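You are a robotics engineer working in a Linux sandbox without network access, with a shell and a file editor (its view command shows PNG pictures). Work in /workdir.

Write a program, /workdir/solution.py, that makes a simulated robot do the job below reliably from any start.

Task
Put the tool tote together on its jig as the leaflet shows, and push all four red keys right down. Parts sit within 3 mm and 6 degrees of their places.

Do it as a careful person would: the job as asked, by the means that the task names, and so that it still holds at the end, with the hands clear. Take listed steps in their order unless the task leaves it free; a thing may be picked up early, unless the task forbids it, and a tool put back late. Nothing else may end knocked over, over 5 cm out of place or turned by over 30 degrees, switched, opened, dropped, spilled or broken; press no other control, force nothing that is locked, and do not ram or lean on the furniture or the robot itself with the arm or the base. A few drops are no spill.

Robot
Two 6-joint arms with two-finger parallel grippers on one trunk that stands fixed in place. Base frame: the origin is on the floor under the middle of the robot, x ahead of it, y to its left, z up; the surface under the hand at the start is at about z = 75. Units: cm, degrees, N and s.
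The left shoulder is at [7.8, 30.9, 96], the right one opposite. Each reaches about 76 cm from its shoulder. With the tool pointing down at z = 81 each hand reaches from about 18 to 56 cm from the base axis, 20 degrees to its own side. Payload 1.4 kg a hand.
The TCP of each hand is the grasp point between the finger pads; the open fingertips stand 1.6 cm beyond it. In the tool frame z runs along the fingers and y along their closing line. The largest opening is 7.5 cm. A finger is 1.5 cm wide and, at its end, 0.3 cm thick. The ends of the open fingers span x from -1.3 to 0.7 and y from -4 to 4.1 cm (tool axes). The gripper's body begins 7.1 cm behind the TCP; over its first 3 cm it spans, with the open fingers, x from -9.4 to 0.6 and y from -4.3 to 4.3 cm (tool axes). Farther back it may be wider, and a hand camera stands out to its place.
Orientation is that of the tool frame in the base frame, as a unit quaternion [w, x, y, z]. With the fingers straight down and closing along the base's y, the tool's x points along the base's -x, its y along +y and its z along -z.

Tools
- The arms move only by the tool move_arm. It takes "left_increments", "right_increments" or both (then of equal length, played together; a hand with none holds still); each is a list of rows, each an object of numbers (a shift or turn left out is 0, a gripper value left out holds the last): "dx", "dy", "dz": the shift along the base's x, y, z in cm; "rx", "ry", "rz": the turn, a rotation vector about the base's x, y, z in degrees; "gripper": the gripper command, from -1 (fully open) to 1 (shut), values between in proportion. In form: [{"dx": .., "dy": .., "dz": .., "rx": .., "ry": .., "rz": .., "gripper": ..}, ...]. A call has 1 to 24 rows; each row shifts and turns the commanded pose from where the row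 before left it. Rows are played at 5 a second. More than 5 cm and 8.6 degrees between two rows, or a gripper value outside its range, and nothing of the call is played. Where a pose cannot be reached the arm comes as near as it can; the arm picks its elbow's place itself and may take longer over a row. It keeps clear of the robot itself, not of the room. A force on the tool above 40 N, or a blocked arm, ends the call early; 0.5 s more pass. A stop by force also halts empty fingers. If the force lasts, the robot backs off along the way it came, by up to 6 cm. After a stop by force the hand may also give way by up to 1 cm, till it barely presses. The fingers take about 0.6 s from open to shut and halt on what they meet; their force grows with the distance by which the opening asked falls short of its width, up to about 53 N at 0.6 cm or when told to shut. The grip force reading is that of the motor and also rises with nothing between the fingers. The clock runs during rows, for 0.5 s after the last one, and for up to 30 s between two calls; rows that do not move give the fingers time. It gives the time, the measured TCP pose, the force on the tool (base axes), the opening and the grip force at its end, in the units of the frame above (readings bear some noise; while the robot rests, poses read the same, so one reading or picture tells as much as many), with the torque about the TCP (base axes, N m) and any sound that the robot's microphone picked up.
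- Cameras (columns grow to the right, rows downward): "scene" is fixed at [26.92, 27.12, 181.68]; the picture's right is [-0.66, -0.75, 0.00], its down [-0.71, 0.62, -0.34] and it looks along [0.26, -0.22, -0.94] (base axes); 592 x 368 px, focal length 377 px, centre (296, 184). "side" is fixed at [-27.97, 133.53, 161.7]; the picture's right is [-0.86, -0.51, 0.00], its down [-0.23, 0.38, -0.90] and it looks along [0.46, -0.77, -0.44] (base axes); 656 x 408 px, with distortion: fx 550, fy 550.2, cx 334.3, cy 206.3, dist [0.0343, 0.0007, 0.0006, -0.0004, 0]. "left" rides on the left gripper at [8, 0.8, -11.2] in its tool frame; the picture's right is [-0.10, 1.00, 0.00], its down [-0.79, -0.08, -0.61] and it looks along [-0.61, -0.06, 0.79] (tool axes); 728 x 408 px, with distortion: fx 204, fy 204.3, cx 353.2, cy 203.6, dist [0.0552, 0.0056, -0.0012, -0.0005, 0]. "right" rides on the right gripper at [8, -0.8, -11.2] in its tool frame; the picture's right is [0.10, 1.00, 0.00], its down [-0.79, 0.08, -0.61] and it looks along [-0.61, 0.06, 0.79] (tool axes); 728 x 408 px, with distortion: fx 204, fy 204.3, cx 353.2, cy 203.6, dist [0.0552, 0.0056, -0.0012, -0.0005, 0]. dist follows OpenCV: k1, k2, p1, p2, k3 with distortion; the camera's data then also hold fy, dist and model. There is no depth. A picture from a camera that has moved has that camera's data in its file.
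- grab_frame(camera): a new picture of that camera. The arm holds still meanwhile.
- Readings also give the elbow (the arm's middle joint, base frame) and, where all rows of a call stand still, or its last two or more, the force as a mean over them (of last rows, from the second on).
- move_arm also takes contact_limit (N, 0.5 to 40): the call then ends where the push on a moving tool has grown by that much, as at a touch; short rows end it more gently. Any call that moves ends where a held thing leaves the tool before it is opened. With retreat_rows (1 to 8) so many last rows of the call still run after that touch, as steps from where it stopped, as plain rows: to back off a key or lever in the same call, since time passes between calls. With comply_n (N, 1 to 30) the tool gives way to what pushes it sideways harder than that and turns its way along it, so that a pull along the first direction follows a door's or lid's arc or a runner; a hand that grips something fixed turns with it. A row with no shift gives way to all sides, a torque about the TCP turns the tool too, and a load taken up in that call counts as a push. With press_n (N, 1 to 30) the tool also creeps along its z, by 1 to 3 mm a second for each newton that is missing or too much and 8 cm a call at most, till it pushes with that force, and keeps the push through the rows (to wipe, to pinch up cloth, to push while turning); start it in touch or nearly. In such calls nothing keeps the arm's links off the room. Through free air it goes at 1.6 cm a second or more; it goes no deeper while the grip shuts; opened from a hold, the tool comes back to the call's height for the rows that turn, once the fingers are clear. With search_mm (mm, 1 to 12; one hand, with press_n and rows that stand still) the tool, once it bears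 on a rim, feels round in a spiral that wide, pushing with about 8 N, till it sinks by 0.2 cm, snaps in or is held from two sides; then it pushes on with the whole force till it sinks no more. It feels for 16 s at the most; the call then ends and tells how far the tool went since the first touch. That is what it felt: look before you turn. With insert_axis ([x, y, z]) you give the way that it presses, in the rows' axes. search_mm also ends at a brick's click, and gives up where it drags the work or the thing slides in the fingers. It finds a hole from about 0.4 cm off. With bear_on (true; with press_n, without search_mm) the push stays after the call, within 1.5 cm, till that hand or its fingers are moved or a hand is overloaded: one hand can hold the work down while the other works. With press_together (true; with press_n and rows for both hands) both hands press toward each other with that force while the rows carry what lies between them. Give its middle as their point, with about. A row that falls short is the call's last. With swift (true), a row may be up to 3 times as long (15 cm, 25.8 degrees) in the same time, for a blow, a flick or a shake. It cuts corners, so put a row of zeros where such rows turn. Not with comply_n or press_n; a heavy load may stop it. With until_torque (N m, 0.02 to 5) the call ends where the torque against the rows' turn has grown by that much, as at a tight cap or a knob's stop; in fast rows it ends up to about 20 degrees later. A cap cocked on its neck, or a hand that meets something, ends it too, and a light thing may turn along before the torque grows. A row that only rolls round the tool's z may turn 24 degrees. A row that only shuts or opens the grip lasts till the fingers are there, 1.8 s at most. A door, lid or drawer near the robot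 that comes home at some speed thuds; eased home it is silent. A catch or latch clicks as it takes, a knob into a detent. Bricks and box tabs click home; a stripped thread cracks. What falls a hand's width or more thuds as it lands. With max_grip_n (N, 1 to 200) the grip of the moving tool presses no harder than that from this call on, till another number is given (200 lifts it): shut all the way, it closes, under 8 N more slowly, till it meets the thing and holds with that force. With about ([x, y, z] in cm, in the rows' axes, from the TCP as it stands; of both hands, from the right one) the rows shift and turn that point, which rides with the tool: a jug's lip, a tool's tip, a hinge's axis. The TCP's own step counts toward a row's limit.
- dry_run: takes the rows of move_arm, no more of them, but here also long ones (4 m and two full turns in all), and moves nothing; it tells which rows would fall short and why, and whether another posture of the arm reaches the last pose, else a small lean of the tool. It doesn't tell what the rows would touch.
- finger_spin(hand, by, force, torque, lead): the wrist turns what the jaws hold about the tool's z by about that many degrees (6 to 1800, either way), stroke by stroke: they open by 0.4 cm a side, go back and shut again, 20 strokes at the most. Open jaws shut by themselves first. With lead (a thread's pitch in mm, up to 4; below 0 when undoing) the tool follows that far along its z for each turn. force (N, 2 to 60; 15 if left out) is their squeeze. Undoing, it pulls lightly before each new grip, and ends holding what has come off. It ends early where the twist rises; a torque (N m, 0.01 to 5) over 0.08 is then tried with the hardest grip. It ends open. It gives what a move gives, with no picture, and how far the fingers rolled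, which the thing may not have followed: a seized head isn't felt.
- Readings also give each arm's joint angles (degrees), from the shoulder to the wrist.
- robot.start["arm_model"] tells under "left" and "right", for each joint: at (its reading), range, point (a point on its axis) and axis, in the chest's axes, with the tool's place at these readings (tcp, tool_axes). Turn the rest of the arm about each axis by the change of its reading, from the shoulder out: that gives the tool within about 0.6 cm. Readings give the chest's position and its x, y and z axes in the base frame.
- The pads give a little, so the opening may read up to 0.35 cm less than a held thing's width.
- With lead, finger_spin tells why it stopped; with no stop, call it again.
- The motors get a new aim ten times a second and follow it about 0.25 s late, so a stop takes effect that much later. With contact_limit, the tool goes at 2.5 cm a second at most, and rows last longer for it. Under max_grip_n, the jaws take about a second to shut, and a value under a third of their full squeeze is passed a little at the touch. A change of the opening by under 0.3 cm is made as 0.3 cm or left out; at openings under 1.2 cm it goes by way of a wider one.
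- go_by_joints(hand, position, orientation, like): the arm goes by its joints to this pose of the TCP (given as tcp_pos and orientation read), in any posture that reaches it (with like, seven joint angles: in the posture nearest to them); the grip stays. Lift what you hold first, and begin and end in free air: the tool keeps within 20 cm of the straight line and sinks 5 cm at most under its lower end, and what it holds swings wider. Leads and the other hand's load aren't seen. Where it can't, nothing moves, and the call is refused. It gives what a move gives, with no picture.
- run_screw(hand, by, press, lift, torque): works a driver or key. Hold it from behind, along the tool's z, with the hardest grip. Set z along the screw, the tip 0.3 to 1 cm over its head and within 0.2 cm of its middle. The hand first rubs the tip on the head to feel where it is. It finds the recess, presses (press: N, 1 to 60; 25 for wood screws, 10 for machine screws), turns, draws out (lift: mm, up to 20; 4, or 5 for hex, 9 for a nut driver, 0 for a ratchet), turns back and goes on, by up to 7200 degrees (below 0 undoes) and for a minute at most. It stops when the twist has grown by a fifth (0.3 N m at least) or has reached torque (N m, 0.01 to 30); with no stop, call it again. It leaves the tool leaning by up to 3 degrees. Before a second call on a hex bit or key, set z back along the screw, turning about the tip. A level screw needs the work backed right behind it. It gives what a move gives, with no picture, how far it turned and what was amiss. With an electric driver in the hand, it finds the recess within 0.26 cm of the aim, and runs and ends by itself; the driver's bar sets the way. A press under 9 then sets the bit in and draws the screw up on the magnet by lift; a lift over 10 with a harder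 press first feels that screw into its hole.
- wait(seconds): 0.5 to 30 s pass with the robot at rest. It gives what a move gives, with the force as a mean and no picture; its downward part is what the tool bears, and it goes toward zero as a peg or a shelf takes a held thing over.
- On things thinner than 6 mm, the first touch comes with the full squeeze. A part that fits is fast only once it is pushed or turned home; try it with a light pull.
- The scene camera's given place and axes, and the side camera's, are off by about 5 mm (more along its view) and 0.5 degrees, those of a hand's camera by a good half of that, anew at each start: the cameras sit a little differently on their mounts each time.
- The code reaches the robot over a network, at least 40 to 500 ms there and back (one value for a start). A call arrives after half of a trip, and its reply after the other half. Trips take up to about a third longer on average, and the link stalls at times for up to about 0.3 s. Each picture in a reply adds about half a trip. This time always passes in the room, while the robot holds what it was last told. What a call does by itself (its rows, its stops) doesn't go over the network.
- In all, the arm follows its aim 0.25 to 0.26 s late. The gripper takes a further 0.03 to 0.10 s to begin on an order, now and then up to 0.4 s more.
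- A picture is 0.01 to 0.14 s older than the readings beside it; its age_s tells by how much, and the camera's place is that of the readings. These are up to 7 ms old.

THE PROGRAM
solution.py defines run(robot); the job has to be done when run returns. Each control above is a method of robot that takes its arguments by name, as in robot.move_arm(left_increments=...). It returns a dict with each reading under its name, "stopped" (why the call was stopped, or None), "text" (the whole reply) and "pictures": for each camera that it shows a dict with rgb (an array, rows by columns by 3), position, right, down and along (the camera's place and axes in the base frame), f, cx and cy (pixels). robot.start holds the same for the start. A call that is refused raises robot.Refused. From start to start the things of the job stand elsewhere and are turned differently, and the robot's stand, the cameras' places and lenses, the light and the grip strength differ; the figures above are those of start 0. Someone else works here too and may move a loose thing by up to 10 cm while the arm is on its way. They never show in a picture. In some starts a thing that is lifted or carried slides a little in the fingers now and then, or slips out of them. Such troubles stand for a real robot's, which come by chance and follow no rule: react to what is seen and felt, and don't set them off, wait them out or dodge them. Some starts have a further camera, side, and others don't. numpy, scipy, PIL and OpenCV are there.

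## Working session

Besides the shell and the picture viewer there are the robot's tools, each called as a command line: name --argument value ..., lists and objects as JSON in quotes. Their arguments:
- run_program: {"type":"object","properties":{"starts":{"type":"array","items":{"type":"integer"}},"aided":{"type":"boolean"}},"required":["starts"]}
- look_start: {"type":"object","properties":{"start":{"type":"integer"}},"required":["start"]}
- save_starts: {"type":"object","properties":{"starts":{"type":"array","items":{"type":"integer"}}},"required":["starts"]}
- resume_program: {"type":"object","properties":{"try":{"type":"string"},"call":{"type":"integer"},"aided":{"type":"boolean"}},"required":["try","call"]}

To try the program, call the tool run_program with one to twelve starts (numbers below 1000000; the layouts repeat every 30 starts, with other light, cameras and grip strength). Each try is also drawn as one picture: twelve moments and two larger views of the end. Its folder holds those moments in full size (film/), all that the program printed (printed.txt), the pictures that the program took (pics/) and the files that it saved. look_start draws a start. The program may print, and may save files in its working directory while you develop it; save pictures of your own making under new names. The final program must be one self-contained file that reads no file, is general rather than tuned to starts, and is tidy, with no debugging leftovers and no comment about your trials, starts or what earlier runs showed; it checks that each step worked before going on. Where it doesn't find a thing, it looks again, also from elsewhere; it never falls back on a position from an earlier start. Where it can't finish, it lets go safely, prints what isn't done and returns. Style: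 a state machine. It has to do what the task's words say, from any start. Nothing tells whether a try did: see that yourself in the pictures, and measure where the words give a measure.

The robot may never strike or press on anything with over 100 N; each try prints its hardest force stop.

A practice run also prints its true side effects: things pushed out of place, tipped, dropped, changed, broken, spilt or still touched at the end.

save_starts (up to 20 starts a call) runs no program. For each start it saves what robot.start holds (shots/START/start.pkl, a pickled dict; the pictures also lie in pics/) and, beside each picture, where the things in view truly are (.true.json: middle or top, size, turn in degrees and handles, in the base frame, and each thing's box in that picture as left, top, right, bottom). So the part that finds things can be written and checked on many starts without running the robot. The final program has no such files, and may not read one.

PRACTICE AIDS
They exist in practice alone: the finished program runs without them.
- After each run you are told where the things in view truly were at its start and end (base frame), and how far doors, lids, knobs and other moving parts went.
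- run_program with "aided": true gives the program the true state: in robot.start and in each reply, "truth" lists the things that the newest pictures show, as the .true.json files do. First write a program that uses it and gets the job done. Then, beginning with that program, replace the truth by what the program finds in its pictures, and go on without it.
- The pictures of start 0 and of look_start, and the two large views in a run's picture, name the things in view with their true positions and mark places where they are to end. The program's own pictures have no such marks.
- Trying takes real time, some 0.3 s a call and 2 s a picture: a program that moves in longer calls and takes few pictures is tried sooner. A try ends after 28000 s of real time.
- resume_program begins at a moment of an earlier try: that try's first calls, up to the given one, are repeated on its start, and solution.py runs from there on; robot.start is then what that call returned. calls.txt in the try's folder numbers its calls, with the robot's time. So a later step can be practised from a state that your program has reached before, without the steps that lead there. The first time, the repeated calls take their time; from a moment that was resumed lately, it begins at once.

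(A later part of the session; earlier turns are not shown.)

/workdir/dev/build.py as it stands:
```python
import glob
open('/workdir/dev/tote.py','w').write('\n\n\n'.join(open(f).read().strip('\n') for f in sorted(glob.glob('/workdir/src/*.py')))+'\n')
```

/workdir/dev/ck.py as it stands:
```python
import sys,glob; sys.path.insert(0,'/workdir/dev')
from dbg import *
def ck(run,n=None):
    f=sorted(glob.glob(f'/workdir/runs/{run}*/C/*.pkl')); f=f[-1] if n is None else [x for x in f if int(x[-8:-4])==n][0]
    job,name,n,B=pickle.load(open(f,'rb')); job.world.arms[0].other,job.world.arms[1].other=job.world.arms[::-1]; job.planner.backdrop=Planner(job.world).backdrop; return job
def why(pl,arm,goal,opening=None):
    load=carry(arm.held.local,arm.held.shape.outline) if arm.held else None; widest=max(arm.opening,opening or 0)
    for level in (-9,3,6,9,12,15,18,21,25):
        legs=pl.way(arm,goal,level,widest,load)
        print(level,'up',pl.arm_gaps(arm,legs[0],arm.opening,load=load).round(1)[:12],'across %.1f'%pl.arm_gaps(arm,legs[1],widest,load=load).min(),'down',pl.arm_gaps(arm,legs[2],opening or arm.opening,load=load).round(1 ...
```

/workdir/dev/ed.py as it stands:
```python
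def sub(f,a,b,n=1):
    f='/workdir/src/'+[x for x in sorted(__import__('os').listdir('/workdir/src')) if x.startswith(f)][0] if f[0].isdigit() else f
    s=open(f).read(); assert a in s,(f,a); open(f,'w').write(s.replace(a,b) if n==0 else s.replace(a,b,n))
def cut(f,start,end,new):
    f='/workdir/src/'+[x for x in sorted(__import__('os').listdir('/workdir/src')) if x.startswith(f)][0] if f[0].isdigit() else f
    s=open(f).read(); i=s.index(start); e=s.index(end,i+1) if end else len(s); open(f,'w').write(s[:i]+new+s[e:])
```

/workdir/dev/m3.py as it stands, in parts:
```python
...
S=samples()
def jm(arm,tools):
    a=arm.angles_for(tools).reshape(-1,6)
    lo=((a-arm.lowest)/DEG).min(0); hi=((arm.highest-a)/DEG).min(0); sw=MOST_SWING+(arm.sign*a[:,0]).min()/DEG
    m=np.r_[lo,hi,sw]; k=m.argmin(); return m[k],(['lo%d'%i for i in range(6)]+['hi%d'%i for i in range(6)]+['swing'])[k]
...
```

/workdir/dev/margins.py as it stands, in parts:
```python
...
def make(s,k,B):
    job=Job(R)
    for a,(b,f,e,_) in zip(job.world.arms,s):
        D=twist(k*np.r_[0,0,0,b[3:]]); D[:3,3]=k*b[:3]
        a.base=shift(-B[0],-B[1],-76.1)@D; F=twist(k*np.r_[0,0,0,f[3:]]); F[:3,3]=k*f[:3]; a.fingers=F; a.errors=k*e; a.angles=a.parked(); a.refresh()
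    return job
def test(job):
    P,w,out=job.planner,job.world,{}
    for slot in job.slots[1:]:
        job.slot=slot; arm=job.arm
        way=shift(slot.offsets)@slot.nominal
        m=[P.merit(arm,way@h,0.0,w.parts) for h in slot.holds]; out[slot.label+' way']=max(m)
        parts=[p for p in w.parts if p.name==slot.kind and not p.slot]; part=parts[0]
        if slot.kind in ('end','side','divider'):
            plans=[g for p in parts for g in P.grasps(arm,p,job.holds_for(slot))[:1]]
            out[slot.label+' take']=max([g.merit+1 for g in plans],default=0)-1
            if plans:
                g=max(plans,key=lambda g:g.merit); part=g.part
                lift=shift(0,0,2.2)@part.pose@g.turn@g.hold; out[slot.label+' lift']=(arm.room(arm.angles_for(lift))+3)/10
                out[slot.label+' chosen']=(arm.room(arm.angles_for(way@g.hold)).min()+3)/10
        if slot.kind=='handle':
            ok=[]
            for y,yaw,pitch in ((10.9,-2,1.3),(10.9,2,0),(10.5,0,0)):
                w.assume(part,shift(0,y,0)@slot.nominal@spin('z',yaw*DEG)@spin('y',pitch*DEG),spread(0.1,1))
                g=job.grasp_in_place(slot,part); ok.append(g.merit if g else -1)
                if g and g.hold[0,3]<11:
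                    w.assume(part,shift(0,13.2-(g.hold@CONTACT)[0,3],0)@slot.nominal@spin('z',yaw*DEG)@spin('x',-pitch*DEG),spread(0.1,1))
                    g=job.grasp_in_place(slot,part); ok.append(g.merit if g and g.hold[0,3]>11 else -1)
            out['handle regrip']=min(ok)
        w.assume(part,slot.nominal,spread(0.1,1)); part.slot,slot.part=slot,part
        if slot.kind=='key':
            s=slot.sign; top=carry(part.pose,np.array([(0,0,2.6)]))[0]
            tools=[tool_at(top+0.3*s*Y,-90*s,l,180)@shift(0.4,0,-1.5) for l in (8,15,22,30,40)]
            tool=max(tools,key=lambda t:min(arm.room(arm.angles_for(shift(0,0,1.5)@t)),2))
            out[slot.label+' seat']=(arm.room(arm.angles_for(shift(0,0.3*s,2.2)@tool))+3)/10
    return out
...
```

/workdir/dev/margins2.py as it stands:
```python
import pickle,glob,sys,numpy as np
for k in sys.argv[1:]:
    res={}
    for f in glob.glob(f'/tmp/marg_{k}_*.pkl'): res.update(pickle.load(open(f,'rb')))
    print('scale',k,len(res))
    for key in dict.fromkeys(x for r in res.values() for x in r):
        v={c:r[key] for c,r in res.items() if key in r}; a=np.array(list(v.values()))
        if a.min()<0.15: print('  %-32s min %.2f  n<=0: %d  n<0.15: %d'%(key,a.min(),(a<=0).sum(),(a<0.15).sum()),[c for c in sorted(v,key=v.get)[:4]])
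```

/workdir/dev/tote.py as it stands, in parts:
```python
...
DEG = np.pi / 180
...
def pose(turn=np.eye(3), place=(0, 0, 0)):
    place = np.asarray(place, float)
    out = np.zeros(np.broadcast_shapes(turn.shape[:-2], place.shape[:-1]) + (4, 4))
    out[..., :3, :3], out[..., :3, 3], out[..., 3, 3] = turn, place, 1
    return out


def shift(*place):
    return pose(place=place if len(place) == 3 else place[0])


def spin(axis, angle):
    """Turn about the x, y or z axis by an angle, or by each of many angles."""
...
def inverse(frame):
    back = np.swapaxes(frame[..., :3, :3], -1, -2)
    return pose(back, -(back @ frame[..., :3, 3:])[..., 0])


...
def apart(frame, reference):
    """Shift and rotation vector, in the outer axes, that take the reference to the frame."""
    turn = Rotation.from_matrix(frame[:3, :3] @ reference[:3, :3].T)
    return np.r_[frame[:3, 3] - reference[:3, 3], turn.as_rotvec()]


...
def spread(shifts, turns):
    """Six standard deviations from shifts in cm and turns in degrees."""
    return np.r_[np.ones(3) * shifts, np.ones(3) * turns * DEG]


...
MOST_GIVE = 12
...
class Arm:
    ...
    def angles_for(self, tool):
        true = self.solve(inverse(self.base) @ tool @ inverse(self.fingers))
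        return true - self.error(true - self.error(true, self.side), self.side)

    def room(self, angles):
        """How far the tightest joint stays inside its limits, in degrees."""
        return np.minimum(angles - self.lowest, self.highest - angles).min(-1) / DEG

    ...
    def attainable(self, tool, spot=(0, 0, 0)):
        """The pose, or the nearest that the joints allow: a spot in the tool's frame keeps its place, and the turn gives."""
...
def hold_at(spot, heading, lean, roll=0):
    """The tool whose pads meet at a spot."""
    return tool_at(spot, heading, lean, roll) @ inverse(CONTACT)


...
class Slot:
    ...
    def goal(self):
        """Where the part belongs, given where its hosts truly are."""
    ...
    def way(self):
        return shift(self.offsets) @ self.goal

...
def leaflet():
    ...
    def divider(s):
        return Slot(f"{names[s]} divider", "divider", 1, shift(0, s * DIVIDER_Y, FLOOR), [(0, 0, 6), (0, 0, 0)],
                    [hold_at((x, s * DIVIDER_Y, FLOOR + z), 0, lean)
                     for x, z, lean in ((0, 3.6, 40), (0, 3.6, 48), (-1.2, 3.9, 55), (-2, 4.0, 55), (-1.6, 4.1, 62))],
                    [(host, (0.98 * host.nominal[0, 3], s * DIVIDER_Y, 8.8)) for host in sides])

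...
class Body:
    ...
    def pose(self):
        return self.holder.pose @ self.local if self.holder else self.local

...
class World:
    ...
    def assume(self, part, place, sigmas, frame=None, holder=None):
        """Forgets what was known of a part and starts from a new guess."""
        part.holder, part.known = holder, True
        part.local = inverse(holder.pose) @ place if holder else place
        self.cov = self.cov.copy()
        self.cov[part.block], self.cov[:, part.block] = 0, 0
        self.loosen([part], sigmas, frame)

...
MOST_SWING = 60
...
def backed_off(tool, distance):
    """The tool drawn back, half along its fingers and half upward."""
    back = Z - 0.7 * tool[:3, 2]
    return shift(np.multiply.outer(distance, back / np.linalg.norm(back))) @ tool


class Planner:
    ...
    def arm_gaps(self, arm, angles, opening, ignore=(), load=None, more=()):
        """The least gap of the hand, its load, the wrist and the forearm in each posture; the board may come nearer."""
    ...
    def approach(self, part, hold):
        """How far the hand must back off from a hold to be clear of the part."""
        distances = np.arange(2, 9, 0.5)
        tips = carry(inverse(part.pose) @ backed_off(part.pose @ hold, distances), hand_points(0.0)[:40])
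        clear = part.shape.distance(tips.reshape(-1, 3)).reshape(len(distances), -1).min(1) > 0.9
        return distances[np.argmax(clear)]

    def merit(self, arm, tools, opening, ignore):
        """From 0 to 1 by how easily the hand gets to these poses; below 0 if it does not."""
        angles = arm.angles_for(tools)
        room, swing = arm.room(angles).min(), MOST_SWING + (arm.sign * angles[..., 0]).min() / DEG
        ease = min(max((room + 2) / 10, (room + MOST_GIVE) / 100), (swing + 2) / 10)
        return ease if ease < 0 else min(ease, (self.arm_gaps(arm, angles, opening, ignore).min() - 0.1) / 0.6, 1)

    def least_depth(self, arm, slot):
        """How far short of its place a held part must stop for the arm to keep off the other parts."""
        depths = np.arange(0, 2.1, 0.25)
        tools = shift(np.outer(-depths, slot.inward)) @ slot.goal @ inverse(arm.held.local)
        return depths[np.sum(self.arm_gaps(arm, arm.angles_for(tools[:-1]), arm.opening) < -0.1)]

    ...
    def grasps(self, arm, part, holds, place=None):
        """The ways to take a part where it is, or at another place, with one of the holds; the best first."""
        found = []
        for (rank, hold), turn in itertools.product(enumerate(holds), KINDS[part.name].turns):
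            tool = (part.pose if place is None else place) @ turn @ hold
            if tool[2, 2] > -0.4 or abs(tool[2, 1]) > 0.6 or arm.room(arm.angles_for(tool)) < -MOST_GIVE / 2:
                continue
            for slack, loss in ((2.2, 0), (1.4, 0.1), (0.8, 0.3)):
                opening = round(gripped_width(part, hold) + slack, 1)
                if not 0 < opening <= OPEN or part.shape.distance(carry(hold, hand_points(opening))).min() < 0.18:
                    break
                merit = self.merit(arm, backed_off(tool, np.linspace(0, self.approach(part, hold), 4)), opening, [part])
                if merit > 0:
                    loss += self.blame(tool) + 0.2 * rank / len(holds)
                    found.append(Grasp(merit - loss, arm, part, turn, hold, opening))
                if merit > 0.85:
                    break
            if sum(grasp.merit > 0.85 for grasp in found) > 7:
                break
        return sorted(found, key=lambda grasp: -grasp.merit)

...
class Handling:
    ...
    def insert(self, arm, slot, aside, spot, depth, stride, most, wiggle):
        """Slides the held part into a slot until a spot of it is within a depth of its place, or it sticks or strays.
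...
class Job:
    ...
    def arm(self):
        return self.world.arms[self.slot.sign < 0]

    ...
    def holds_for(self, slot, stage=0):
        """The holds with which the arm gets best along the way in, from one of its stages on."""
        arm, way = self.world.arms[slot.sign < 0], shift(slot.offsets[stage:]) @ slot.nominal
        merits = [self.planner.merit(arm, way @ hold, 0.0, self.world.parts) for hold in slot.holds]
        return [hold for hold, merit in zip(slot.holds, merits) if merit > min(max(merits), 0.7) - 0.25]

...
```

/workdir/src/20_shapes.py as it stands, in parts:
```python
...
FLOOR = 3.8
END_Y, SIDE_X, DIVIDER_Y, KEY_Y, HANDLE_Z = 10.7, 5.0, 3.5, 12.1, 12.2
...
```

```bash
cd /workdir && python - <<'E'
import sys; sys.path.insert(0,'dev')
from ed import *
f='dev/margins.py'
sub(f,"def test(job):","""def gv(arm,tools):
    out=[]
    for tool in tools.reshape(-1,4,4):
        try: out.append(np.linalg.norm(apart(tool,arm.attainable(tool))[3:])/DEG)
        except Setback: out.append(99)
    return (3-max(out))/10
def test(job):""")
sub(f,"(arm.room(arm.angles_for(lift))+3)/10","gv(arm,lift)")
sub(f,"(arm.room(arm.angles_for(way@g.hold)).min()+3)/10","gv(arm,way@g.hold)")
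sub(f,"(arm.room(arm.angles_for(shift(0,0.3*s,2.2)@tool))+3)/10","gv(arm,shift(0,0.3*s,2.2)@tool)")
sub(f,"default=0)-1","default=0)-1; out[slot.label+' take any']=1.0*bool(plans)")
sub(f,"ok.append(g.merit if g else -1)","ok.append(gv(arm,part.pose@g.hold) if g else -1)")
E
(python dev/margins.py 1.0 0; python dev/margins.py -1.0 0) & (python dev/margins.py 1.0 1; python dev/margins.py -1.0 1); wait; python dev/margins2.py 1.0 -1.0 | cut -c1-200
```

```text
35
35
35
35
scale 1.0 175
  left key of the bottom way       min 0.08  n<=0: 0  n<0.15: 6 [('42', (51.5, -12)), ('40', (51.5, -12)), ('28', (51.5, -12)), ('88', (51.5, -12))]
  left key of the bottom seat      min 0.15  n<=0: 0  n<0.15: 1 [('42', (51.5, -12)), ('40', (51.5, -12)), ('14', (51.5, -12)), ('14', (51.5, -7))]
  far side way                     min 0.00  n<=0: 0  n<0.15: 1 [('87', (51.5, -12)), ('87', (51.5, 3)), ('47', (51.5, -12)), ('20', (51.5, -12))]
  right divider take               min -1.00  n<=0: 5  n<0.15: 36 [('16', (51.5, -12)), ('25', (51.5, -12)), ('49', (51.5, -12)), ('46', (51.5, -12))]
  right divider take any           min 0.00  n<=0: 5  n<0.15: 5 [('16', (51.5, -12)), ('25', (51.5, -12)), ('49', (51.5, -12)), ('46', (51.5, -12))]
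  left key of the handle way       min 0.08  n<=0: 0  n<0.15: 6 [('42', (51.5, -12)), ('40', (51.5, -12)), ('28', (51.5, -12)), ('88', (51.5, -12))]
  right key of the handle way      min 0.01  n<=0: 0  n<0.15: 18 [('87', (51.5, -12)), ('16', (51.5, -12)), ('20', (51.5, -12)), ('47', (51.5, -12))]
  right key of the handle seat     min 0.04  n<=0: 0  n<0.15: 1 [('87', (51.5, -12)), ('20', (51.5, -12)), ('16', (51.5, -12)), ('47', (51.5, -12))]
scale -1.0 175
  left key of the bottom way       min 0.08  n<=0: 0  n<0.15: 13 [('16', (51.5, -12)), ('46', (51.5, -12)), ('84', (51.5, -12)), ('50', (51.5, -12))]
  far side way                     min -0.03  n<=0: 4  n<0.15: 8 [('84', (51.5, -12)), ('49', (51.5, -12)), ('49', (51.5, -7)), ('49', (51.5, 3))]
  far side chosen                  min -0.09  n<=0: 2  n<0.15: 4 [('49', (51.5, 3)), ('49', (51.5, -12)), ('49', (51.5, -2)), ('49', (51.5, -7))]
  right divider take               min -1.00  n<=0: 2  n<0.15: 35 [('40', (51.5, -12)), ('41', (51.5, -12)), ('46', (51.5, -12)), ('93', (51.5, -12))]
  right divider take any           min 0.00  n<=0: 2  n<0.15: 2 [('40', (51.5, -12)), ('41', (51.5, -12)), ('15', (51.5, -12)), ('15', (51.5, -7))]
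  handle way                       min 0.08  n<=0: 0  n<0.15: 2 [('40', (51.5, 3)), ('40', (51.5, -2)), ('62', (51.5, 3)), ('40', (51.5, -7))]
  handle regrip                    min -1.00  n<=0: 1  n<0.15: 1 [('40', (51.5, 3)), ('15', (51.5, -12)), ('15', (51.5, -7)), ('15', (51.5, 3))]
  left key of the handle way       min 0.08  n<=0: 0  n<0.15: 13 [('16', (51.5, -12)), ('46', (51.5, -12)), ('84', (51.5, -12)), ('50', (51.5, -12))]
  right key of the handle way      min -0.09  n<=0: 1  n<0.15: 31 [('49', (51.5, -12)), ('84', (51.5, -12)), ('83', (51.5, -12)), ('42', (51.5, -12))]
  right key of the handle seat     min -0.20  n<=0: 1  n<0.15: 7 [('49', (51.5, -12)), ('84', (51.5, -12)), ('83', (51.5, -12)), ('42', (51.5, -12))]
```

```bash
cd /workdir && cat > dev/m6.py <<'E'
import sys,time; sys.path.insert(0,'dev')
from m3 import *
for n,k in (('16',1),('25',1),('49',1),('46',1),('15',1),('40',-1),('41',-1),('93',1)):
    job=make(S[n],k,(51.5,-12)); P,w=job.planner,job.world
    for slot in job.slots[1:7]:
        part=next(p for p in w.parts if p.name==slot.kind and not p.slot); w.assume(part,slot.nominal,spread(0.1,1)); part.slot,slot.part=slot,part
    slot=job.slot=job.slots[7]; arm=job.arm; way=shift(slot.offsets)@slot.nominal
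    print(n,k,slot.label,'chosen',[i for i,h in enumerate(slot.holds) if any(h is g for g in job.holds_for(slot))])
    for i,h in enumerate(slot.holds):
        s='  %d way %5.2f %5.1f %s gap %.2f |'%(i,P.merit(arm,way@h,0.0,w.parts),*jm(arm,way@h),P.arm_gaps(arm,arm.angles_for(way@h),0.0,w.parts).min())
        for p in [p for p in w.parts if p.name=='divider']:
            tools=backed_off(p.pose@h,np.linspace(0,P.approach(p,h),4)); g=P.grasps(arm,p,[h])
            s+=' take %5.2f room %5.1f %s gap %5.2f |'%(g[0].merit if g else -9,*jm(arm,tools),P.arm_gaps(arm,arm.angles_for(tools),2.2,[p]).min())
        print(s)
E
python dev/m6.py
```

```text
16 1 right divider chosen [4]
  0 way -0.03 -15.0 lo2 gap 2.70 | take  1.00 room  41.8 swing gap  2.21 | take  1.00 room  48.7 swing gap  2.21 |
  1 way -0.03 -15.0 lo2 gap 3.00 | take  1.00 room  40.9 swing gap  1.53 | take  1.00 room  48.1 swing gap  1.53 |
  2 way -0.03 -15.0 lo2 gap 3.00 | take -9.00 room  39.5 swing gap  0.07 | take -9.00 room  47.2 swing gap  0.07 |
  3 way -0.03 -15.0 lo2 gap 3.00 | take  0.11 room  39.2 swing gap  0.17 | take  0.11 room  47.0 swing gap  0.17 |
  4 way  0.60   4.0 swing gap 3.00 | take -9.00 room  38.5 swing gap -0.24 | take -9.00 room  44.0 hi2 gap -0.24 |
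25 1 right divider chosen [4]
  0 way -0.03 -14.8 lo2 gap 2.88 | take  1.00 room  43.7 swing gap  2.21 | take  1.00 room  50.6 swing gap  2.21 |
  1 way -0.03 -14.8 lo2 gap 3.00 | take  1.00 room  42.8 swing gap  1.53 | take  1.00 room  50.0 swing gap  1.53 |
  2 way -0.03 -14.8 lo2 gap 3.00 | take -9.00 room  41.5 swing gap  0.07 | take -9.00 room  49.2 swing gap  0.07 |
  3 way  0.10  -2.0 lo2 gap 3.00 | take  0.11 room  41.1 swing gap  0.17 | take  0.11 room  48.5 hi2 gap  0.17 |
  4 way  0.75   5.5 swing gap 3.00 | take -9.00 room  40.4 swing gap -0.24 | take -9.00 room  42.9 hi2 gap -0.24 |
49 1 right divider chosen [4]
  0 way -0.03 -15.2 lo2 gap 2.91 | take  1.00 room  42.2 swing gap  2.21 | take  1.00 room  49.2 swing gap  2.21 |
  1 way -0.03 -15.2 lo2 gap 3.00 | take  1.00 room  41.3 swing gap  1.53 | take  1.00 room  48.6 swing gap  1.53 |
  2 way -0.03 -15.2 lo2 gap 3.00 | take -9.00 room  39.9 swing gap  0.07 | take -9.00 room  47.7 swing gap  0.07 |
  3 way  0.10  -1.7 lo2 gap 3.00 | take  0.11 room  39.5 swing gap  0.17 | take  0.11 room  47.3 hi2 gap  0.17 |
  4 way  0.59   3.9 swing gap 3.00 | take -9.00 room  38.8 swing gap -0.24 | take -9.00 room  41.8 hi2 gap -0.24 |
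46 1 right divider chosen [4]
  0 way -0.03 -15.1 lo2 gap 2.78 | take  1.00 room  41.9 swing gap  2.21 | take  1.00 room  48.8 swing gap  2.21 |
  1 way -0.03 -15.1 lo2 gap 3.00 | take  1.00 room  41.0 swing gap  1.53 | take  1.00 room  48.2 swing gap  1.53 |
  2 way -0.03 -15.1 lo2 gap 3.00 | take -9.00 room  39.7 swing gap  0.07 | take -9.00 room  47.3 swing gap  0.07 |
  3 way -0.03 -15.1 lo2 gap 3.00 | take  0.11 room  39.3 swing gap  0.17 | take  0.11 room  47.1 swing gap  0.17 |
  4 way  0.61   4.1 swing gap 3.00 | take -9.00 room  38.6 swing gap -0.24 | take -9.00 room  44.1 hi2 gap -0.24 |
15 1 right divider chosen [2, 3, 4]
  0 way -0.03 -14.8 lo2 gap 3.00 | take  1.00 room  43.0 swing gap  2.21 | take  1.00 room  50.2 swing gap  2.21 |
  1 way -0.03 -14.8 lo2 gap 3.00 | take  1.00 room  42.0 swing gap  1.53 | take  1.00 room  49.6 swing gap  1.53 |
  2 way  0.67   4.7 lo2 gap 3.00 | take -9.00 room  40.6 swing gap  0.07 | take -9.00 room  46.1 hi2 gap  0.07 |
  3 way  0.70   5.0 swing gap 3.00 | take  0.11 room  40.2 swing gap  0.17 | take  0.11 room  44.0 hi2 gap  0.17 |
  4 way  0.60   4.0 swing gap 3.00 | take -9.00 room  39.5 swing gap -0.24 | take -9.00 room  37.6 lo3 gap -0.24 |
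40 -1 right divider chosen [4]
  0 way -0.02 -14.4 lo2 gap 2.82 | take  1.00 room  43.6 swing gap  2.21 | take  1.00 room  50.4 swing gap  2.21 |
  1 way -0.02 -14.4 lo2 gap 3.00 | take  1.00 room  42.7 swing gap  1.53 | take  1.00 room  49.9 swing gap  1.53 |
  2 way -0.02 -14.4 lo2 gap 3.00 | take -9.00 room  41.5 swing gap  0.07 | take -9.00 room  49.2 swing gap  0.07 |
  3 way  0.07  -5.2 lo2 gap 3.00 | take  0.11 room  41.2 swing gap  0.17 | take  0.11 room  48.9 swing gap  0.17 |
  4 way  0.78   5.8 swing gap 3.00 | take -9.00 room  40.6 swing gap -0.24 | take -9.00 room  44.4 hi2 gap -0.24 |
41 -1 right divider chosen [4]
  0 way -0.02 -14.1 lo2 gap 2.92 | take  1.00 room  42.5 swing gap  2.21 | take  1.00 room  49.4 swing gap  2.21 |
  1 way -0.02 -14.1 lo2 gap 3.00 | take  1.00 room  41.6 swing gap  1.53 | take  1.00 room  48.9 swing gap  1.53 |
  2 way  0.04  -7.6 lo2 gap 3.00 | take -9.00 room  40.3 swing gap  0.07 | take -9.00 room  48.1 swing gap  0.07 |
  3 way  0.33   1.3 lo2 gap 3.00 | take  0.11 room  39.9 swing gap  0.17 | take  0.11 room  47.1 hi2 gap  0.17 |
  4 way  0.63   4.3 swing gap 3.00 | take -9.00 room  39.3 swing gap -0.24 | take -9.00 room  41.7 hi2 gap -0.24 |
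93 1 right divider chosen [3, 4]
  0 way -0.03 -15.3 lo2 gap 2.97 | take  1.00 room  43.1 swing gap  2.21 | take  1.00 room  50.1 swing gap  2.21 |
  1 way -0.03 -15.3 lo2 gap 3.00 | take  1.00 room  42.1 swing gap  1.53 | take  1.00 room  49.5 swing gap  1.53 |
  2 way  0.07  -4.7 lo2 gap 3.00 | take -9.00 room  40.8 swing gap  0.07 | take -9.00 room  48.7 swing gap  0.07 |
  3 way  0.41   2.1 lo2 gap 3.00 | take  0.11 room  40.4 swing gap  0.17 | take  0.11 room  47.5 hi2 gap  0.17 |
  4 way  0.65   4.5 swing gap 3.00 | take -9.00 room  39.7 swing gap -0.24 | take -9.00 room  41.9 hi2 gap -0.24 |
```

```bash
cd /workdir && grep -n "def divider_shape" -A6 src/20_shapes.py; grep -n "def jig_shapes" -A28 src/20_shapes.py; grep -n "def hand_points" -B2 -A16 src/20_shapes.py; cat > dev/m7.py <<'E'
import sys,time; sys.path.insert(0,'dev')
from m3 import *
def give(arm,tool,spot):
    try: g=arm.attainable(tool,spot)
    except Setback: return 99
    return np.linalg.norm(apart(tool,g)[3:])/DEG
jobs=[]
for n,k in (('16',1),('46',1),('49',1),('40',-1),('93',1),('15',1)):
    job=make(S[n],k,(51.5,-12)); P,w=job.planner,job.world
    for slot in job.slots[1:7]:
        part=next(p for p in w.parts if p.name==slot.kind and not p.slot); w.assume(part,slot.nominal,spread(0.1,1)); part.slot,slot.part=slot,part
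    job.slot=job.slots[7]; jobs.append(job)
for lean in (48,52,55,58,62):
  for x in (0,-2,-3,-3.8):
    for z in (3.6,4.0,4.4):
        r=[]
        for job in jobs:
            P,w,slot,arm=job.planner,job.world,job.slot,job.arm
            h=inverse(slot.nominal)@hold_at((x,-DIVIDER_Y,FLOOR+z),0,lean); way=shift(slot.offsets)@slot.nominal
            p=[p for p in w.parts if p.name=='divider'][0]; tools=backed_off(p.pose@h,np.linspace(0,P.approach(p,h),4))
            r.append((give(arm,shift(0,0,5.4)@slot.nominal@h,inverse(h)[:3,3]),P.arm_gaps(arm,arm.angles_for(tools),2.2,[p]).min(),P.arm_gaps(arm,arm.angles_for(way@h),0.8).min()))
        r=np.array(r); print(lean,x,z,'give',r[:,0].round(1),'take gap %.2f'%r[:,1].min(),'tote gap %.2f'%r[:,2].min())
E
python dev/m7.py
```

```text
39:def divider_shape():
40-    plate = bevel(box(-4.85, 4.85, -0.4, 0.4, 0, 4.8), "xz", (4.65, 0), (4.85, 0.3), MIRROR_ONE)
41-    return Shape([bevel(plate, "xz", (4.7, 4.8), (4.85, 4.55), MIRROR_ONE)], "beech")
42-
43-
44-def handle_shape():
45-    bar = bevel(box(-15, 15, -1.1, 1.1, -0.8, 0.8), "xy", (15, 0.85), (14.55, 1.1), MIRROR_BOTH)
64:def jig_shapes():
65-    """Name, shape and place of everything that is fixed to the board."""
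66-    fences = [box(5.6 * s, 6.6 * s, -4, 4, 0, 3.3) for s in (1, -1)]
67-    pockets = [box(-0.58, 0.58, y - 0.78, y + 0.78, -1, 9) for y in POCKETS]
68-    for_end = holder_shape(4.2, 6.2, 0.75, 1.25, 1.4)
69-    for_side = holder_shape(7.0, 8.2, 0.55, 1.05, 1.0)
70-    for_divider = holder_shape(2.9, 4.1, 0.45, 0.95, 1.0)
71-    return [("board", Shape([box(-20, 15, -46, 46, -BOARD_THICKNESS, 0)], "blue", 0.6), (0, 0)),
72-            ("label", Shape([box(11, 14.1, -10, 10, 0, 0.02)], "white"), (0, 0)),
73-            ("block", Shape([box(-5.5, 5.5, -6, 6, 0, 2.4)] + fences, "beech"), (0, 0)),
74-            ("rack", Shape(carve(box(-1.3, 1.3, -9, 9, 0, 3), pockets), "pine"), RACK),
75-            ("holder", for_end, (5, 22.2)), ("holder", for_end, (5, -22.2)),
76-            ("holder", for_side, (0, -30)), ("holder", for_side, (0, -36)),
77-            ("holder", for_divider, (5, 29)), ("holder", for_divider, (5, 34.5))]
78-
79-
80-def finger_shape():
81-    """The finger on the tool's +y side, with its pad at y = 0."""
82-    tip = bevel(box(-2.72, 0.75, 0, 0.62, -1.48, 1.38), "xz", (-0.8, 1.38), (-2.72, -1.48))
83-    root = bevel(box(-6, 0.75, 0, 2.65, -6.3, -1.48), "xz", (-2.72, -1.48), (-3.74, -3))
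84-    return Shape([bevel(tip, "yz", (0.24, 1.38), (0.62, -1.48)), bevel(root, "yz", (0.62, -1.48), (1.68, -4))], "black")
85-
86-
87-def carriage_shape():
88-    """The broad root of that finger."""
89-    return Shape([box(-9.4, 0.8, 0, 2.75, -6.8, -5.1)], "black", 2.0)
90-
91-
92-def palm_shape():
111-
112-@functools.lru_cache(maxsize=32)
113:def hand_points(opening):
114-    """Points on the fingers, the palm, the motor and the camera, in the tool's frame."""
115-    points = []
116-    for z, far, thickness in ((1.6, -0.4, 0.3), (1.1, -0.75, 0.4), (0.6, -1.1, 0.55), (0, -1.5, 0.7),
117-                              (-0.8, -2.1, 0.9), (-1.6, -2.8, 1.1), (-2.4, -3.5, 1.35),
118-                              (-3.2, -4.2, 1.65), (-4, -5.1, 2), (-4.6, -6, 2.3),
119-                              (-5.1, -9.7, 2.75), (-6.2, -9.7, 2.75), (-7, -9.7, 2.75)):
120-        across = np.array([opening / 2, opening / 2 + thickness])
121-        points += itertools.product(np.linspace(far, 0.8, int(0.8 - far) + 2), np.r_[across, -across], [z])
122-    for x, y, z in itertools.product(np.linspace(-9.4, 0.6, 9), np.linspace(-4.3, 4.3, 9), (-6.2, -7.6, -9)):
123-        if z > -7 or abs(y) > 4.2 or abs(x + 4.4) > 4.9:
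124-            points.append((x, y, z))
125-    for angle, z in itertools.product(np.arange(12) * 30 * DEG, np.arange(-10, -20, -1.5)):
126-        points.append((2.9 * np.cos(angle) - 4.4, 2.9 * np.sin(angle), z))
127-    strut = np.linspace((-1.5, 0, -13), (8.5, 0, -12.2), 9)
128-    camera = np.array(list(itertools.product((-1.4, 0, 1.4), (-2.1, -0.7, 0.7, 2.1), (-2.8, -1.4, 0))))
129-    plug = np.linspace((-9.4, -1.2, -10.6), (-9.4, 1.2, -10.6), 3)
48 0 3.6 give [6.8 6.6 5.6 6.1 5.1 3.9] take gap 1.53 tote gap 0.30
48 0 4.0 give [7.  6.8 5.7 6.2 5.3 4.1] take gap 1.93 tote gap 0.43
48 0 4.4 give [7.1 6.9 5.8 6.3 5.4 4.3] take gap 2.33 tote gap 0.81
48 -2 3.6 give [4.5 4.3 3.3 3.8 2.9 1.8] take gap 1.53 tote gap -0.30
48 -2 4.0 give [4.7 4.5 3.5 3.9 3.1 2. ] take gap 1.93 tote gap 0.09
48 -2 4.4 give [4.8 4.6 3.7 4.1 3.2 2.2] take gap 2.33 tote gap 0.11
48 -3 3.6 give [3.5 3.2 2.3 2.7 1.9 0.9] take gap 1.53 tote gap -0.49
48 -3 4.0 give [3.6 3.4 2.5 2.9 2.1 1.1] take gap 1.93 tote gap -0.36
48 -3 4.4 give [3.8 3.6 2.7 3.  2.3 1.3] take gap 2.33 tote gap 0.03
48 -3.8 3.6 give [2.7 2.4 1.6 1.9 1.2 0.2] take gap 1.72 tote gap -0.48
48 -3.8 4.0 give [2.8 2.6 1.8 2.1 1.3 0.4] take gap 1.93 tote gap -0.49
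48 -3.8 4.4 give [3.  2.8 1.9 2.2 1.5 0.6] take gap 2.33 tote gap -0.43
52 0 3.6 give [4.5 4.3 3.2 3.7 2.8 1.6] take gap 0.53 tote gap 0.54
52 0 4.0 give [4.6 4.4 3.4 3.8 2.9 1.8] take gap 0.93 tote gap 0.85
52 0 4.4 give [4.7 4.5 3.5 4.  3.1 2. ] take gap 1.33 tote gap 0.82
52 -2 3.6 give [2.3 2.1 1.1 1.5 0.7 0. ] take gap 0.53 tote gap 0.05
52 -2 4.0 give [2.4 2.2 1.3 1.6 0.9 0. ] take gap 0.93 tote gap 0.09
52 -2 4.4 give [2.6 2.4 1.5 1.8 1.1 0.1] take gap 1.33 tote gap 0.49
52 -3 3.6 give [1.3 1.1 0.2 0.5 0.  0. ] take gap 1.16 tote gap -0.32
52 -3 4.0 give [1.5 1.3 0.4 0.7 0.  0. ] take gap 1.16 tote gap -0.32
52 -3 4.4 give [1.6 1.4 0.6 0.8 0.2 0. ] take gap 1.33 tote gap -0.00
52 -3.8 3.6 give [0.6 0.3 0.  0.  0.  0. ] take gap 1.72 tote gap -0.49
52 -3.8 4.0 give [0.7 0.5 0.  0.  0.  0. ] take gap 1.96 tote gap -0.49
52 -3.8 4.4 give [0.9 0.7 0.  0.1 0.  0. ] take gap 1.96 tote gap -0.49
55 0 3.6 give [2.7 2.5 1.5 1.9 1.  0. ] take gap -0.25 tote gap 0.66
55 0 4.0 give [2.9 2.7 1.6 2.1 1.2 0.1] take gap 0.11 tote gap 0.86
55 0 4.4 give [3.  2.8 1.8 2.2 1.4 0.3] take gap 0.51 tote gap 1.25
55 -2 3.6 give [0.6 0.4 0.  0.  0.  0. ] take gap 0.13 tote gap -0.00
55 -2 4.0 give [0.8 0.6 0.  0.  0.  0. ] take gap 0.17 tote gap -0.00
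55 -2 4.4 give [1.  0.8 0.  0.2 0.  0. ] take gap 0.57 tote gap 0.36
55 -3 3.6 give [0. 0. 0. 0. 0. 0.] take gap 1.13 tote gap -0.35
55 -3 4.0 give [0. 0. 0. 0. 0. 0.] take gap 1.13 tote gap -0.35
55 -3 4.4 give [0.1 0.  0.  0.  0.  0. ] take gap 1.13 tote gap -0.10
55 -3.8 3.6 give [0. 0. 0. 0. 0. 0.] take gap 1.72 tote gap -0.49
55 -3.8 4.0 give [0. 0. 0. 0. 0. 0.] take gap 1.93 tote gap -0.49
55 -3.8 4.4 give [0. 0. 0. 0. 0. 0.] take gap 1.93 tote gap -0.49
58 0 3.6 give [1.  0.8 0.  0.1 0.  0. ] take gap -0.18 tote gap 0.59
58 0 4.0 give [1.1 0.9 0.  0.3 0.  0. ] take gap -0.18 tote gap 0.67
58 0 4.4 give [1.3 1.1 0.1 0.5 0.  0. ] take gap -0.18 tote gap 1.07
58 -2 3.6 give [0. 0. 0. 0. 0. 0.] take gap 0.07 tote gap -0.15
58 -2 4.0 give [0. 0. 0. 0. 0. 0.] take gap 0.07 tote gap -0.05
58 -2 4.4 give [0. 0. 0. 0. 0. 0.] take gap 0.07 tote gap 0.23
58 -3 3.6 give [0. 0. 0. 0. 0. 0.] take gap 1.07 tote gap -0.37
58 -3 4.0 give [0. 0. 0. 0. 0. 0.] take gap 1.07 tote gap -0.37
58 -3 4.4 give [0. 0. 0. 0. 0. 0.] take gap 1.07 tote gap -0.20
58 -3.8 3.6 give [0. 0. 0. 0. 0. 0.] take gap 1.73 tote gap -0.49
58 -3.8 4.0 give [0. 0. 0. 0. 0. 0.] take gap 1.87 tote gap -0.49
58 -3.8 4.4 give [0. 0. 0. 0. 0. 0.] take gap 1.87 tote gap -0.49
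62 0 3.6 give [0. 0. 0. 0. 0. 0.] take gap -0.30 tote gap 0.37
62 0 4.0 give [0. 0. 0. 0. 0. 0.] take gap -0.27 tote gap 0.49
62 0 4.4 give [0. 0. 0. 0. 0. 0.] take gap -0.34 tote gap 0.80
62 -2 3.6 give [0. 0. 0. 0. 0. 0.] take gap -0.08 tote gap -0.19
62 -2 4.0 give [0. 0. 0. 0. 0. 0.] take gap -0.08 tote gap -0.10
62 -2 4.4 give [0. 0. 0. 0. 0. 0.] take gap -0.08 tote gap 0.05
62 -3 3.6 give [0. 0. 0. 0. 0. 0.] take gap 0.92 tote gap -0.39
62 -3 4.0 give [0. 0. 0. 0. 0. 0.] take gap 0.92 tote gap -0.39
62 -3 4.4 give [0. 0. 0. 0. 0. 0.] take gap 0.92 tote gap -0.33
62 -3.8 3.6 give [0. 0. 0. 0. 0. 0.] take gap 1.15 tote gap -0.49
62 -3.8 4.0 give [0. 0. 0. 0. 0. 0.] take gap 1.55 tote gap -0.49
62 -3.8 4.4 give [0. 0. 0. 0. 0. 0.] take gap 1.72 tote gap -0.49
```

```bash
cd /workdir && python - <<'E'
s=open('dev/m7.py').read()
s=s[:s.index('for lean in (48')]+'''
for lean in (54,56,58,60):
  for x in (-2,-2.3,-2.6,-2.9):
    for z in (4.0,4.2):
        r=[]
        for job in jobs:
            P,w,slot,arm=job.planner,job.world,job.slot,job.arm
            h=inverse(slot.nominal)@hold_at((x,-DIVIDER_Y,FLOOR+z),0,lean); way=shift(slot.offsets)@slot.nominal
            p=[p for p in w.parts if p.name=='divider'][0]; tools=backed_off(p.pose@h,np.linspace(0,P.approach(p,h),4))
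            depths=np.arange(0,2.1,0.25); ts=shift(np.outer(depths,Z))@slot.nominal@h
            ld=depths[np.sum(P.arm_gaps(arm,arm.angles_for(ts[:-1]),0.8)<-0.1)]
            g=P.grasps(arm,p,[h])
            r.append((jm(arm,way@h)[0],P.arm_gaps(arm,arm.angles_for(tools),2.2,[p]).min(),ld,g[0].merit if g else -1))
        r=np.array(r); print(lean,x,z,'room',r[:,0].round(1),'take gap %.2f merit %.2f'%(r[:,1].min(),r[:,3].min()),'depth %.2f'%r[:,2].max())
'''
open('dev/m8.py','w').write(s)
E
python dev/m8.py; grep -h -A3 "took left divider" runs/0*_start{6,15,36,45,66,75,96}/log.txt 2>/dev/null | grep "took" | head -20
```

```text
54 -2 4.0 room [-15.  -15.1  -9.5 -14.4  -3.    5.2] take gap 0.42 merit 0.53 depth 0.00
54 -2 4.2 room [-15.  -15.1 -12.9 -14.4  -4.2   4.8] take gap 0.62 merit 0.87 depth 0.00
54 -2.3 4.0 room [-15.  -15.1  -4.8 -11.3  -0.2   5. ] take gap 0.44 merit 0.57 depth 0.00
54 -2.3 4.2 room [-15.  -15.1  -6.3 -14.4  -1.2   5. ] take gap 0.62 merit 0.87 depth 0.00
54 -2.6 4.0 room [-15.  -15.1  -1.7  -5.    2.1   4.7] take gap 0.74 merit 1.00 depth 0.00
54 -2.6 4.2 room [-15.  -15.1  -2.8  -6.5   1.3   4.7] take gap 0.74 merit 1.00 depth 0.00
54 -2.9 4.0 room [-15.  -11.5   0.8  -1.5   4.1   4.5] take gap 1.04 merit 1.00 depth 0.50
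54 -2.9 4.2 room [-15.  -15.1  -0.1  -2.6   3.4   4.5] take gap 1.04 merit 1.00 depth 0.25
56 -2 4.0 room [-10.6  -6.    3.1   1.    5.4   4.8] take gap 0.12 merit 0.03 depth 0.00
56 -2 4.2 room [-15.   -7.5   2.3   0.2   5.3   4.8] take gap 0.12 merit 0.03 depth 0.00
56 -2.3 4.0 room [-5.2 -2.5  4.5  3.4  5.1  4.5] take gap 0.42 merit 0.53 depth 0.00
56 -2.3 4.2 room [-6.7 -3.5  4.3  2.6  5.1  4.5] take gap 0.42 merit 0.53 depth 0.00
56 -2.6 4.0 room [-1.9  0.2  4.2  5.4  4.9  4.3] take gap 0.72 merit 1.00 depth 0.00
56 -2.6 4.2 room [-3.  -0.6  4.2  4.8  4.9  4.3] take gap 0.72 merit 1.00 depth 0.00
56 -2.9 4.0 room [0.6 2.5 4.  5.8 4.6 4. ] take gap 1.02 merit 1.00 depth 0.50
56 -2.9 4.2 room [-0.2  1.7  4.   5.8  4.6  4. ] take gap 1.02 merit 1.00 depth 0.25
58 -2 4.0 room [2.8 4.4 4.3 6.2 5.  4.4] take gap 0.07 merit -1.00 depth 0.00
58 -2 4.2 room [2.1 3.8 4.3 6.2 5.  4.4] take gap 0.07 merit -1.00 depth 0.00
58 -2.3 4.0 room [4.2 4.2 4.1 5.9 4.7 4.1] take gap 0.37 merit 0.45 depth 0.25
58 -2.3 4.2 room [4.2 4.2 4.1 5.9 4.7 4.1] take gap 0.37 merit 0.45 depth 0.00
58 -2.6 4.0 room [3.9 4.  3.8 5.7 4.5 3.9] take gap 0.67 merit 0.95 depth 0.25
58 -2.6 4.2 room [3.9 4.  3.8 5.7 4.5 3.9] take gap 0.67 merit 0.95 depth 0.00
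58 -2.9 4.0 room [3.6 3.7 3.6 5.4 4.2 3.6] take gap 0.97 merit 1.00 depth 0.50
58 -2.9 4.2 room [3.7 3.7 3.6 5.4 4.2 3.6] take gap 0.97 merit 1.00 depth 0.50
60 -2 4.0 room [4.  4.1 3.9 5.8 4.6 4. ] take gap 0.01 merit -1.00 depth 0.00
60 -2 4.2 room [4.  4.1 3.9 5.8 4.6 4. ] take gap 0.01 merit -1.00 depth 0.00
60 -2.3 4.0 room [3.8 3.8 3.7 5.6 4.3 3.7] take gap 0.31 merit 0.34 depth 0.25
60 -2.3 4.2 room [3.8 3.9 3.7 5.6 4.3 3.7] take gap 0.31 merit 0.34 depth 0.00
60 -2.6 4.0 room [3.5 3.6 3.4 5.3 4.1 3.5] take gap 0.61 merit 0.84 depth 0.25
60 -2.6 4.2 room [3.5 3.6 3.4 5.3 4.1 3.5] take gap 0.61 merit 0.84 depth 0.00
60 -2.9 4.0 room [3.3 3.3 3.2 5.1 3.8 3.2] take gap 0.91 merit 1.00 depth 0.75
60 -2.9 4.2 room [3.3 3.3 3.2 5.  3.8 3.2] take gap 0.91 merit 1.00 depth 0.50
[414]  took left divider merit -0.03 open 3.0 []
[476]  took left divider merit 1.00 open 3.0 []
[427]  took left divider merit -0.00 open 3.0 []
[517]  took left divider merit 1.00 open 3.0 []
[490]  took left divider merit 1.00 open 3.0 []
[393]  took left divider merit 0.02 open 3.0 []
[457]  took left divider merit 1.00 open 3.0 []
[414]  took left divider merit 0.01 open 3.0 []
[480]  took left divider merit 1.00 open 3.0 []
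```

```bash
cd /workdir && cat > /tmp/e3.py <<'E'
import sys; sys.path.insert(0,'dev')
from ed import *
cut('60','''        """From 0 to 1 by how easily''','''    def least_depth''','''        """Up to 1 by how easily the hand gets to these poses; below 0 if its turn has to give, and -1 if it cannot."""
        angles = arm.angles_for(tools)
        room, swing = (np.array([arm.room(angles).min(), MOST_SWING + (arm.sign * angles[..., 0]).min() / DEG]) + 2) / 10
        gap = (self.arm_gaps(arm, angles, opening, ignore).min() - 0.1) / 0.6 if room > -1 and swing > 0 else 0
        return min(room, swing, gap, 1) if gap > 0 else -1

''')
sub('60','< -MOST_GIVE / 2:','< -8:')
sub('60','                if merit > 0:\n','                if merit > -1:\n')
sub('45','((0, 3.6, 40), (0, 3.6, 48), (-1.2, 3.9, 55), (-2, 4.0, 55), (-1.6, 4.1, 62))','((0, 3.6, 40), (0, 3.6, 48), (-1, 4.0, 52), (-2.6, 4.1, 58))')
sub('dev/margins.py',"out[slot.label+' way']=max(m)","out[slot.label+' way']=(max(m)+1)/2")
sub('dev/margins.py',"max([g.merit+1 for g in plans],default=0)-1;","max([g.merit+2 for g in plans],default=0)-2;")
E
python /tmp/e3.py; python dev/build.py; grep -n "merit" src/*.py | grep -v "55_finder" | cut -c1-190
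(python dev/margins.py 1.0 0; python dev/margins.py -1.0 0) & (python dev/margins.py 1.0 1; python dev/margins.py -1.0 1); wait; python dev/margins2.py 1.0 -1.0 | cut -c1-200
```

```text
src/60_plan.py:13:    merit: float
src/60_plan.py:183:    def merit(self, arm, tools, opening, ignore):
src/60_plan.py:212:                merit = self.merit(arm, backed_off(tool, np.linspace(0, self.approach(part, hold), 4)), opening, [part])
src/60_plan.py:213:                if merit > -1:
src/60_plan.py:215:                    found.append(Grasp(merit - loss, arm, part, turn, hold, opening))
src/60_plan.py:216:                if merit > 0.85:
src/60_plan.py:218:            if sum(grasp.merit > 0.85 for grasp in found) > 7:
src/60_plan.py:220:        return sorted(found, key=lambda grasp: -grasp.merit)
src/60_plan.py:245:            grasp.merit > 0.6 for grasp in self.grasps(arm, part, holds, place))), 16))
src/60_plan.py:254:            if tools[0, 2, 2] < -0.4 and self.merit(arm, tools, opening, [part]) > 0.4:
src/60_plan.py:268:            for grasp in sorted(lifts, key=lambda grasp: -grasp.merit):
src/60_plan.py:269:                if plans and grasp.merit - loss < plans[-1][0].merit:
src/60_plan.py:274:                    plans.append((grasp._replace(merit=grasp.merit - loss), goal))
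src/60_plan.py:280:        if not any(grasp.merit > 0.55 for grasp, _ in plans):
src/70_skills.py:74:        for place, merit in Finder(world, arm, view, part).candidates(near):
src/70_skills.py:77:            if view.shares.get(part, merit - 0.2) > 0.35:
src/70_skills.py:78:                outcomes.append((merit + 0.7 * view.shares.get(part, 0), world.save(), view.shares))
src/80_job.py:115:        merits = [self.planner.merit(arm, way @ hold, 0.0, self.world.parts) for hold in slot.holds]
src/80_job.py:116:        return [hold for hold, merit in zip(slot.holds, merits) if merit > min(max(merits), 0.7) - 0.25]
src/80_job.py:135:        grasp, self.place = max(plans, key=lambda plan: plan[0].merit + 0.3 * (plan[0].part is self.inspected))
src/80_job.py:174:            holds = [hold for hold in HANDLE_END_HOLDS if self.planner.merit(arm, slot.goal @ hold, 3.0, [part]) > 0.5]
35
35
35
35
scale 1.0 175
  left key of the bottom seat      min 0.15  n<=0: 0  n<0.15: 1 [('42', (51.5, -12)), ('40', (51.5, -12)), ('14', (51.5, -12)), ('14', (51.5, -7))]
  far side way                     min 0.01  n<=0: 0  n<0.15: 1 [('87', (51.5, -12)), ('87', (51.5, 3)), ('47', (51.5, -12)), ('20', (51.5, -12))]
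  right key of the handle way      min 0.05  n<=0: 0  n<0.15: 1 [('87', (51.5, -12)), ('16', (51.5, -12)), ('20', (51.5, -12)), ('47', (51.5, -12))]
  right key of the handle seat     min 0.04  n<=0: 0  n<0.15: 1 [('87', (51.5, -12)), ('20', (51.5, -12)), ('16', (51.5, -12)), ('47', (51.5, -12))]
scale -1.0 175
  far side way                     min 0.00  n<=0: 4  n<0.15: 5 [('49', (51.5, -12)), ('49', (51.5, -7)), ('49', (51.5, 3)), ('84', (51.5, -12))]
  far side chosen                  min -0.09  n<=0: 2  n<0.15: 4 [('49', (51.5, 3)), ('49', (51.5, -12)), ('49', (51.5, -2)), ('49', (51.5, -7))]
  handle regrip                    min -1.00  n<=0: 1  n<0.15: 1 [('40', (51.5, 3)), ('15', (51.5, -12)), ('15', (51.5, -7)), ('15', (51.5, 3))]
  right key of the handle way      min 0.00  n<=0: 1  n<0.15: 3 [('49', (51.5, -12)), ('84', (51.5, -12)), ('83', (51.5, -12)), ('42', (51.5, -12))]
  right key of the handle seat     min -0.20  n<=0: 1  n<0.15: 7 [('49', (51.5, -12)), ('84', (51.5, -12)), ('83', (51.5, -12)), ('42', (51.5, -12))]
```

```bash
cd /workdir && cat > dev/m9.py <<'E'
import sys,time; sys.path.insert(0,'dev')
from m3 import *
job=make(S['40'],-1,(51.5,3)); P,w=job.planner,job.world
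for slot in job.slots[1:9]:
    part=next(p for p in w.parts if p.name==slot.kind and not p.slot); w.assume(part,slot.nominal,spread(0.1,1)); part.slot,slot.part=slot,part
slot=job.slot=job.slots[9]; arm=job.arm; part=w.parts[7]
for y,yaw,pitch in ((10.9,-2,1.3),(10.9,2,0),(10.5,0,0)):
    w.assume(part,shift(0,y,0)@slot.nominal@spin('z',yaw*DEG)@spin('y',pitch*DEG),spread(0.1,1))
    for h in HANDLE_END_HOLDS:
        tools=backed_off(part.pose@h,np.linspace(0,P.approach(part,h),4))
        print(y,'%.2f'%P.merit(arm,slot.goal@h,3.0,[part]),P.approach(part,h),arm.room(arm.angles_for(tools)).round(1),[round(np.linalg.norm(apart(t,arm.attainable(t))[3:])/DEG,1) for t in tools[[0,3]]])
E
python dev/m9.py
```

```text
10.9 1.00 3.0 [ -7.8 -11.  -14.6 -19.3] [np.float64(2.0), np.float64(5.2)]
10.9 0.78 2.5 [ -4.8  -7.2  -9.9 -12.8] [np.float64(1.1), np.float64(3.7)]
10.9 1.00 3.0 [-12.2 -15.9 -20.6 -27.7] [np.float64(3.3), np.float64(6.3)]
10.9 0.39 2.5 [ -2.7  -4.9  -7.4 -10.1] [np.float64(0.3), np.float64(2.9)]
10.9 -0.06 2.5 [-1.6 -3.8 -6.2 -8.7] [np.float64(0.0), np.float64(2.5)]
10.9 1.00 3.0 [ 0.6 -2.  -4.6 -7.5] [np.float64(0.0), np.float64(2.1)]
10.9 0.78 2.5 [ 1.8 -0.3 -2.4 -4.7] [np.float64(0.0), np.float64(1.1)]
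10.9 1.00 3.0 [ -1.5  -4.2  -7.  -10.1] [np.float64(0.0), np.float64(2.9)]
10.9 0.39 2.5 [ 2.2  0.2 -1.9 -4.1] [np.float64(0.0), np.float64(0.9)]
10.9 -0.06 2.5 [ 2.  -0.  -2.1 -4.3] [np.float64(0.0), np.float64(1.0)]
10.5 1.00 3.0 [ -2.8  -5.6  -8.5 -11.8] [np.float64(0.3), np.float64(3.5)]
10.5 0.78 2.5 [-1.1 -3.3 -5.6 -8.1] [np.float64(0.0), np.float64(2.3)]
10.5 1.00 3.0 [ -5.6  -8.5 -11.7 -15.3] [np.float64(1.3), np.float64(4.4)]
10.5 0.39 2.5 [-0.1 -2.2 -4.5 -6.9] [np.float64(0.0), np.float64(1.9)]
10.5 -0.06 2.5 [ 0.  -2.1 -4.3 -6.7] [np.float64(0.0), np.float64(1.8)]
```

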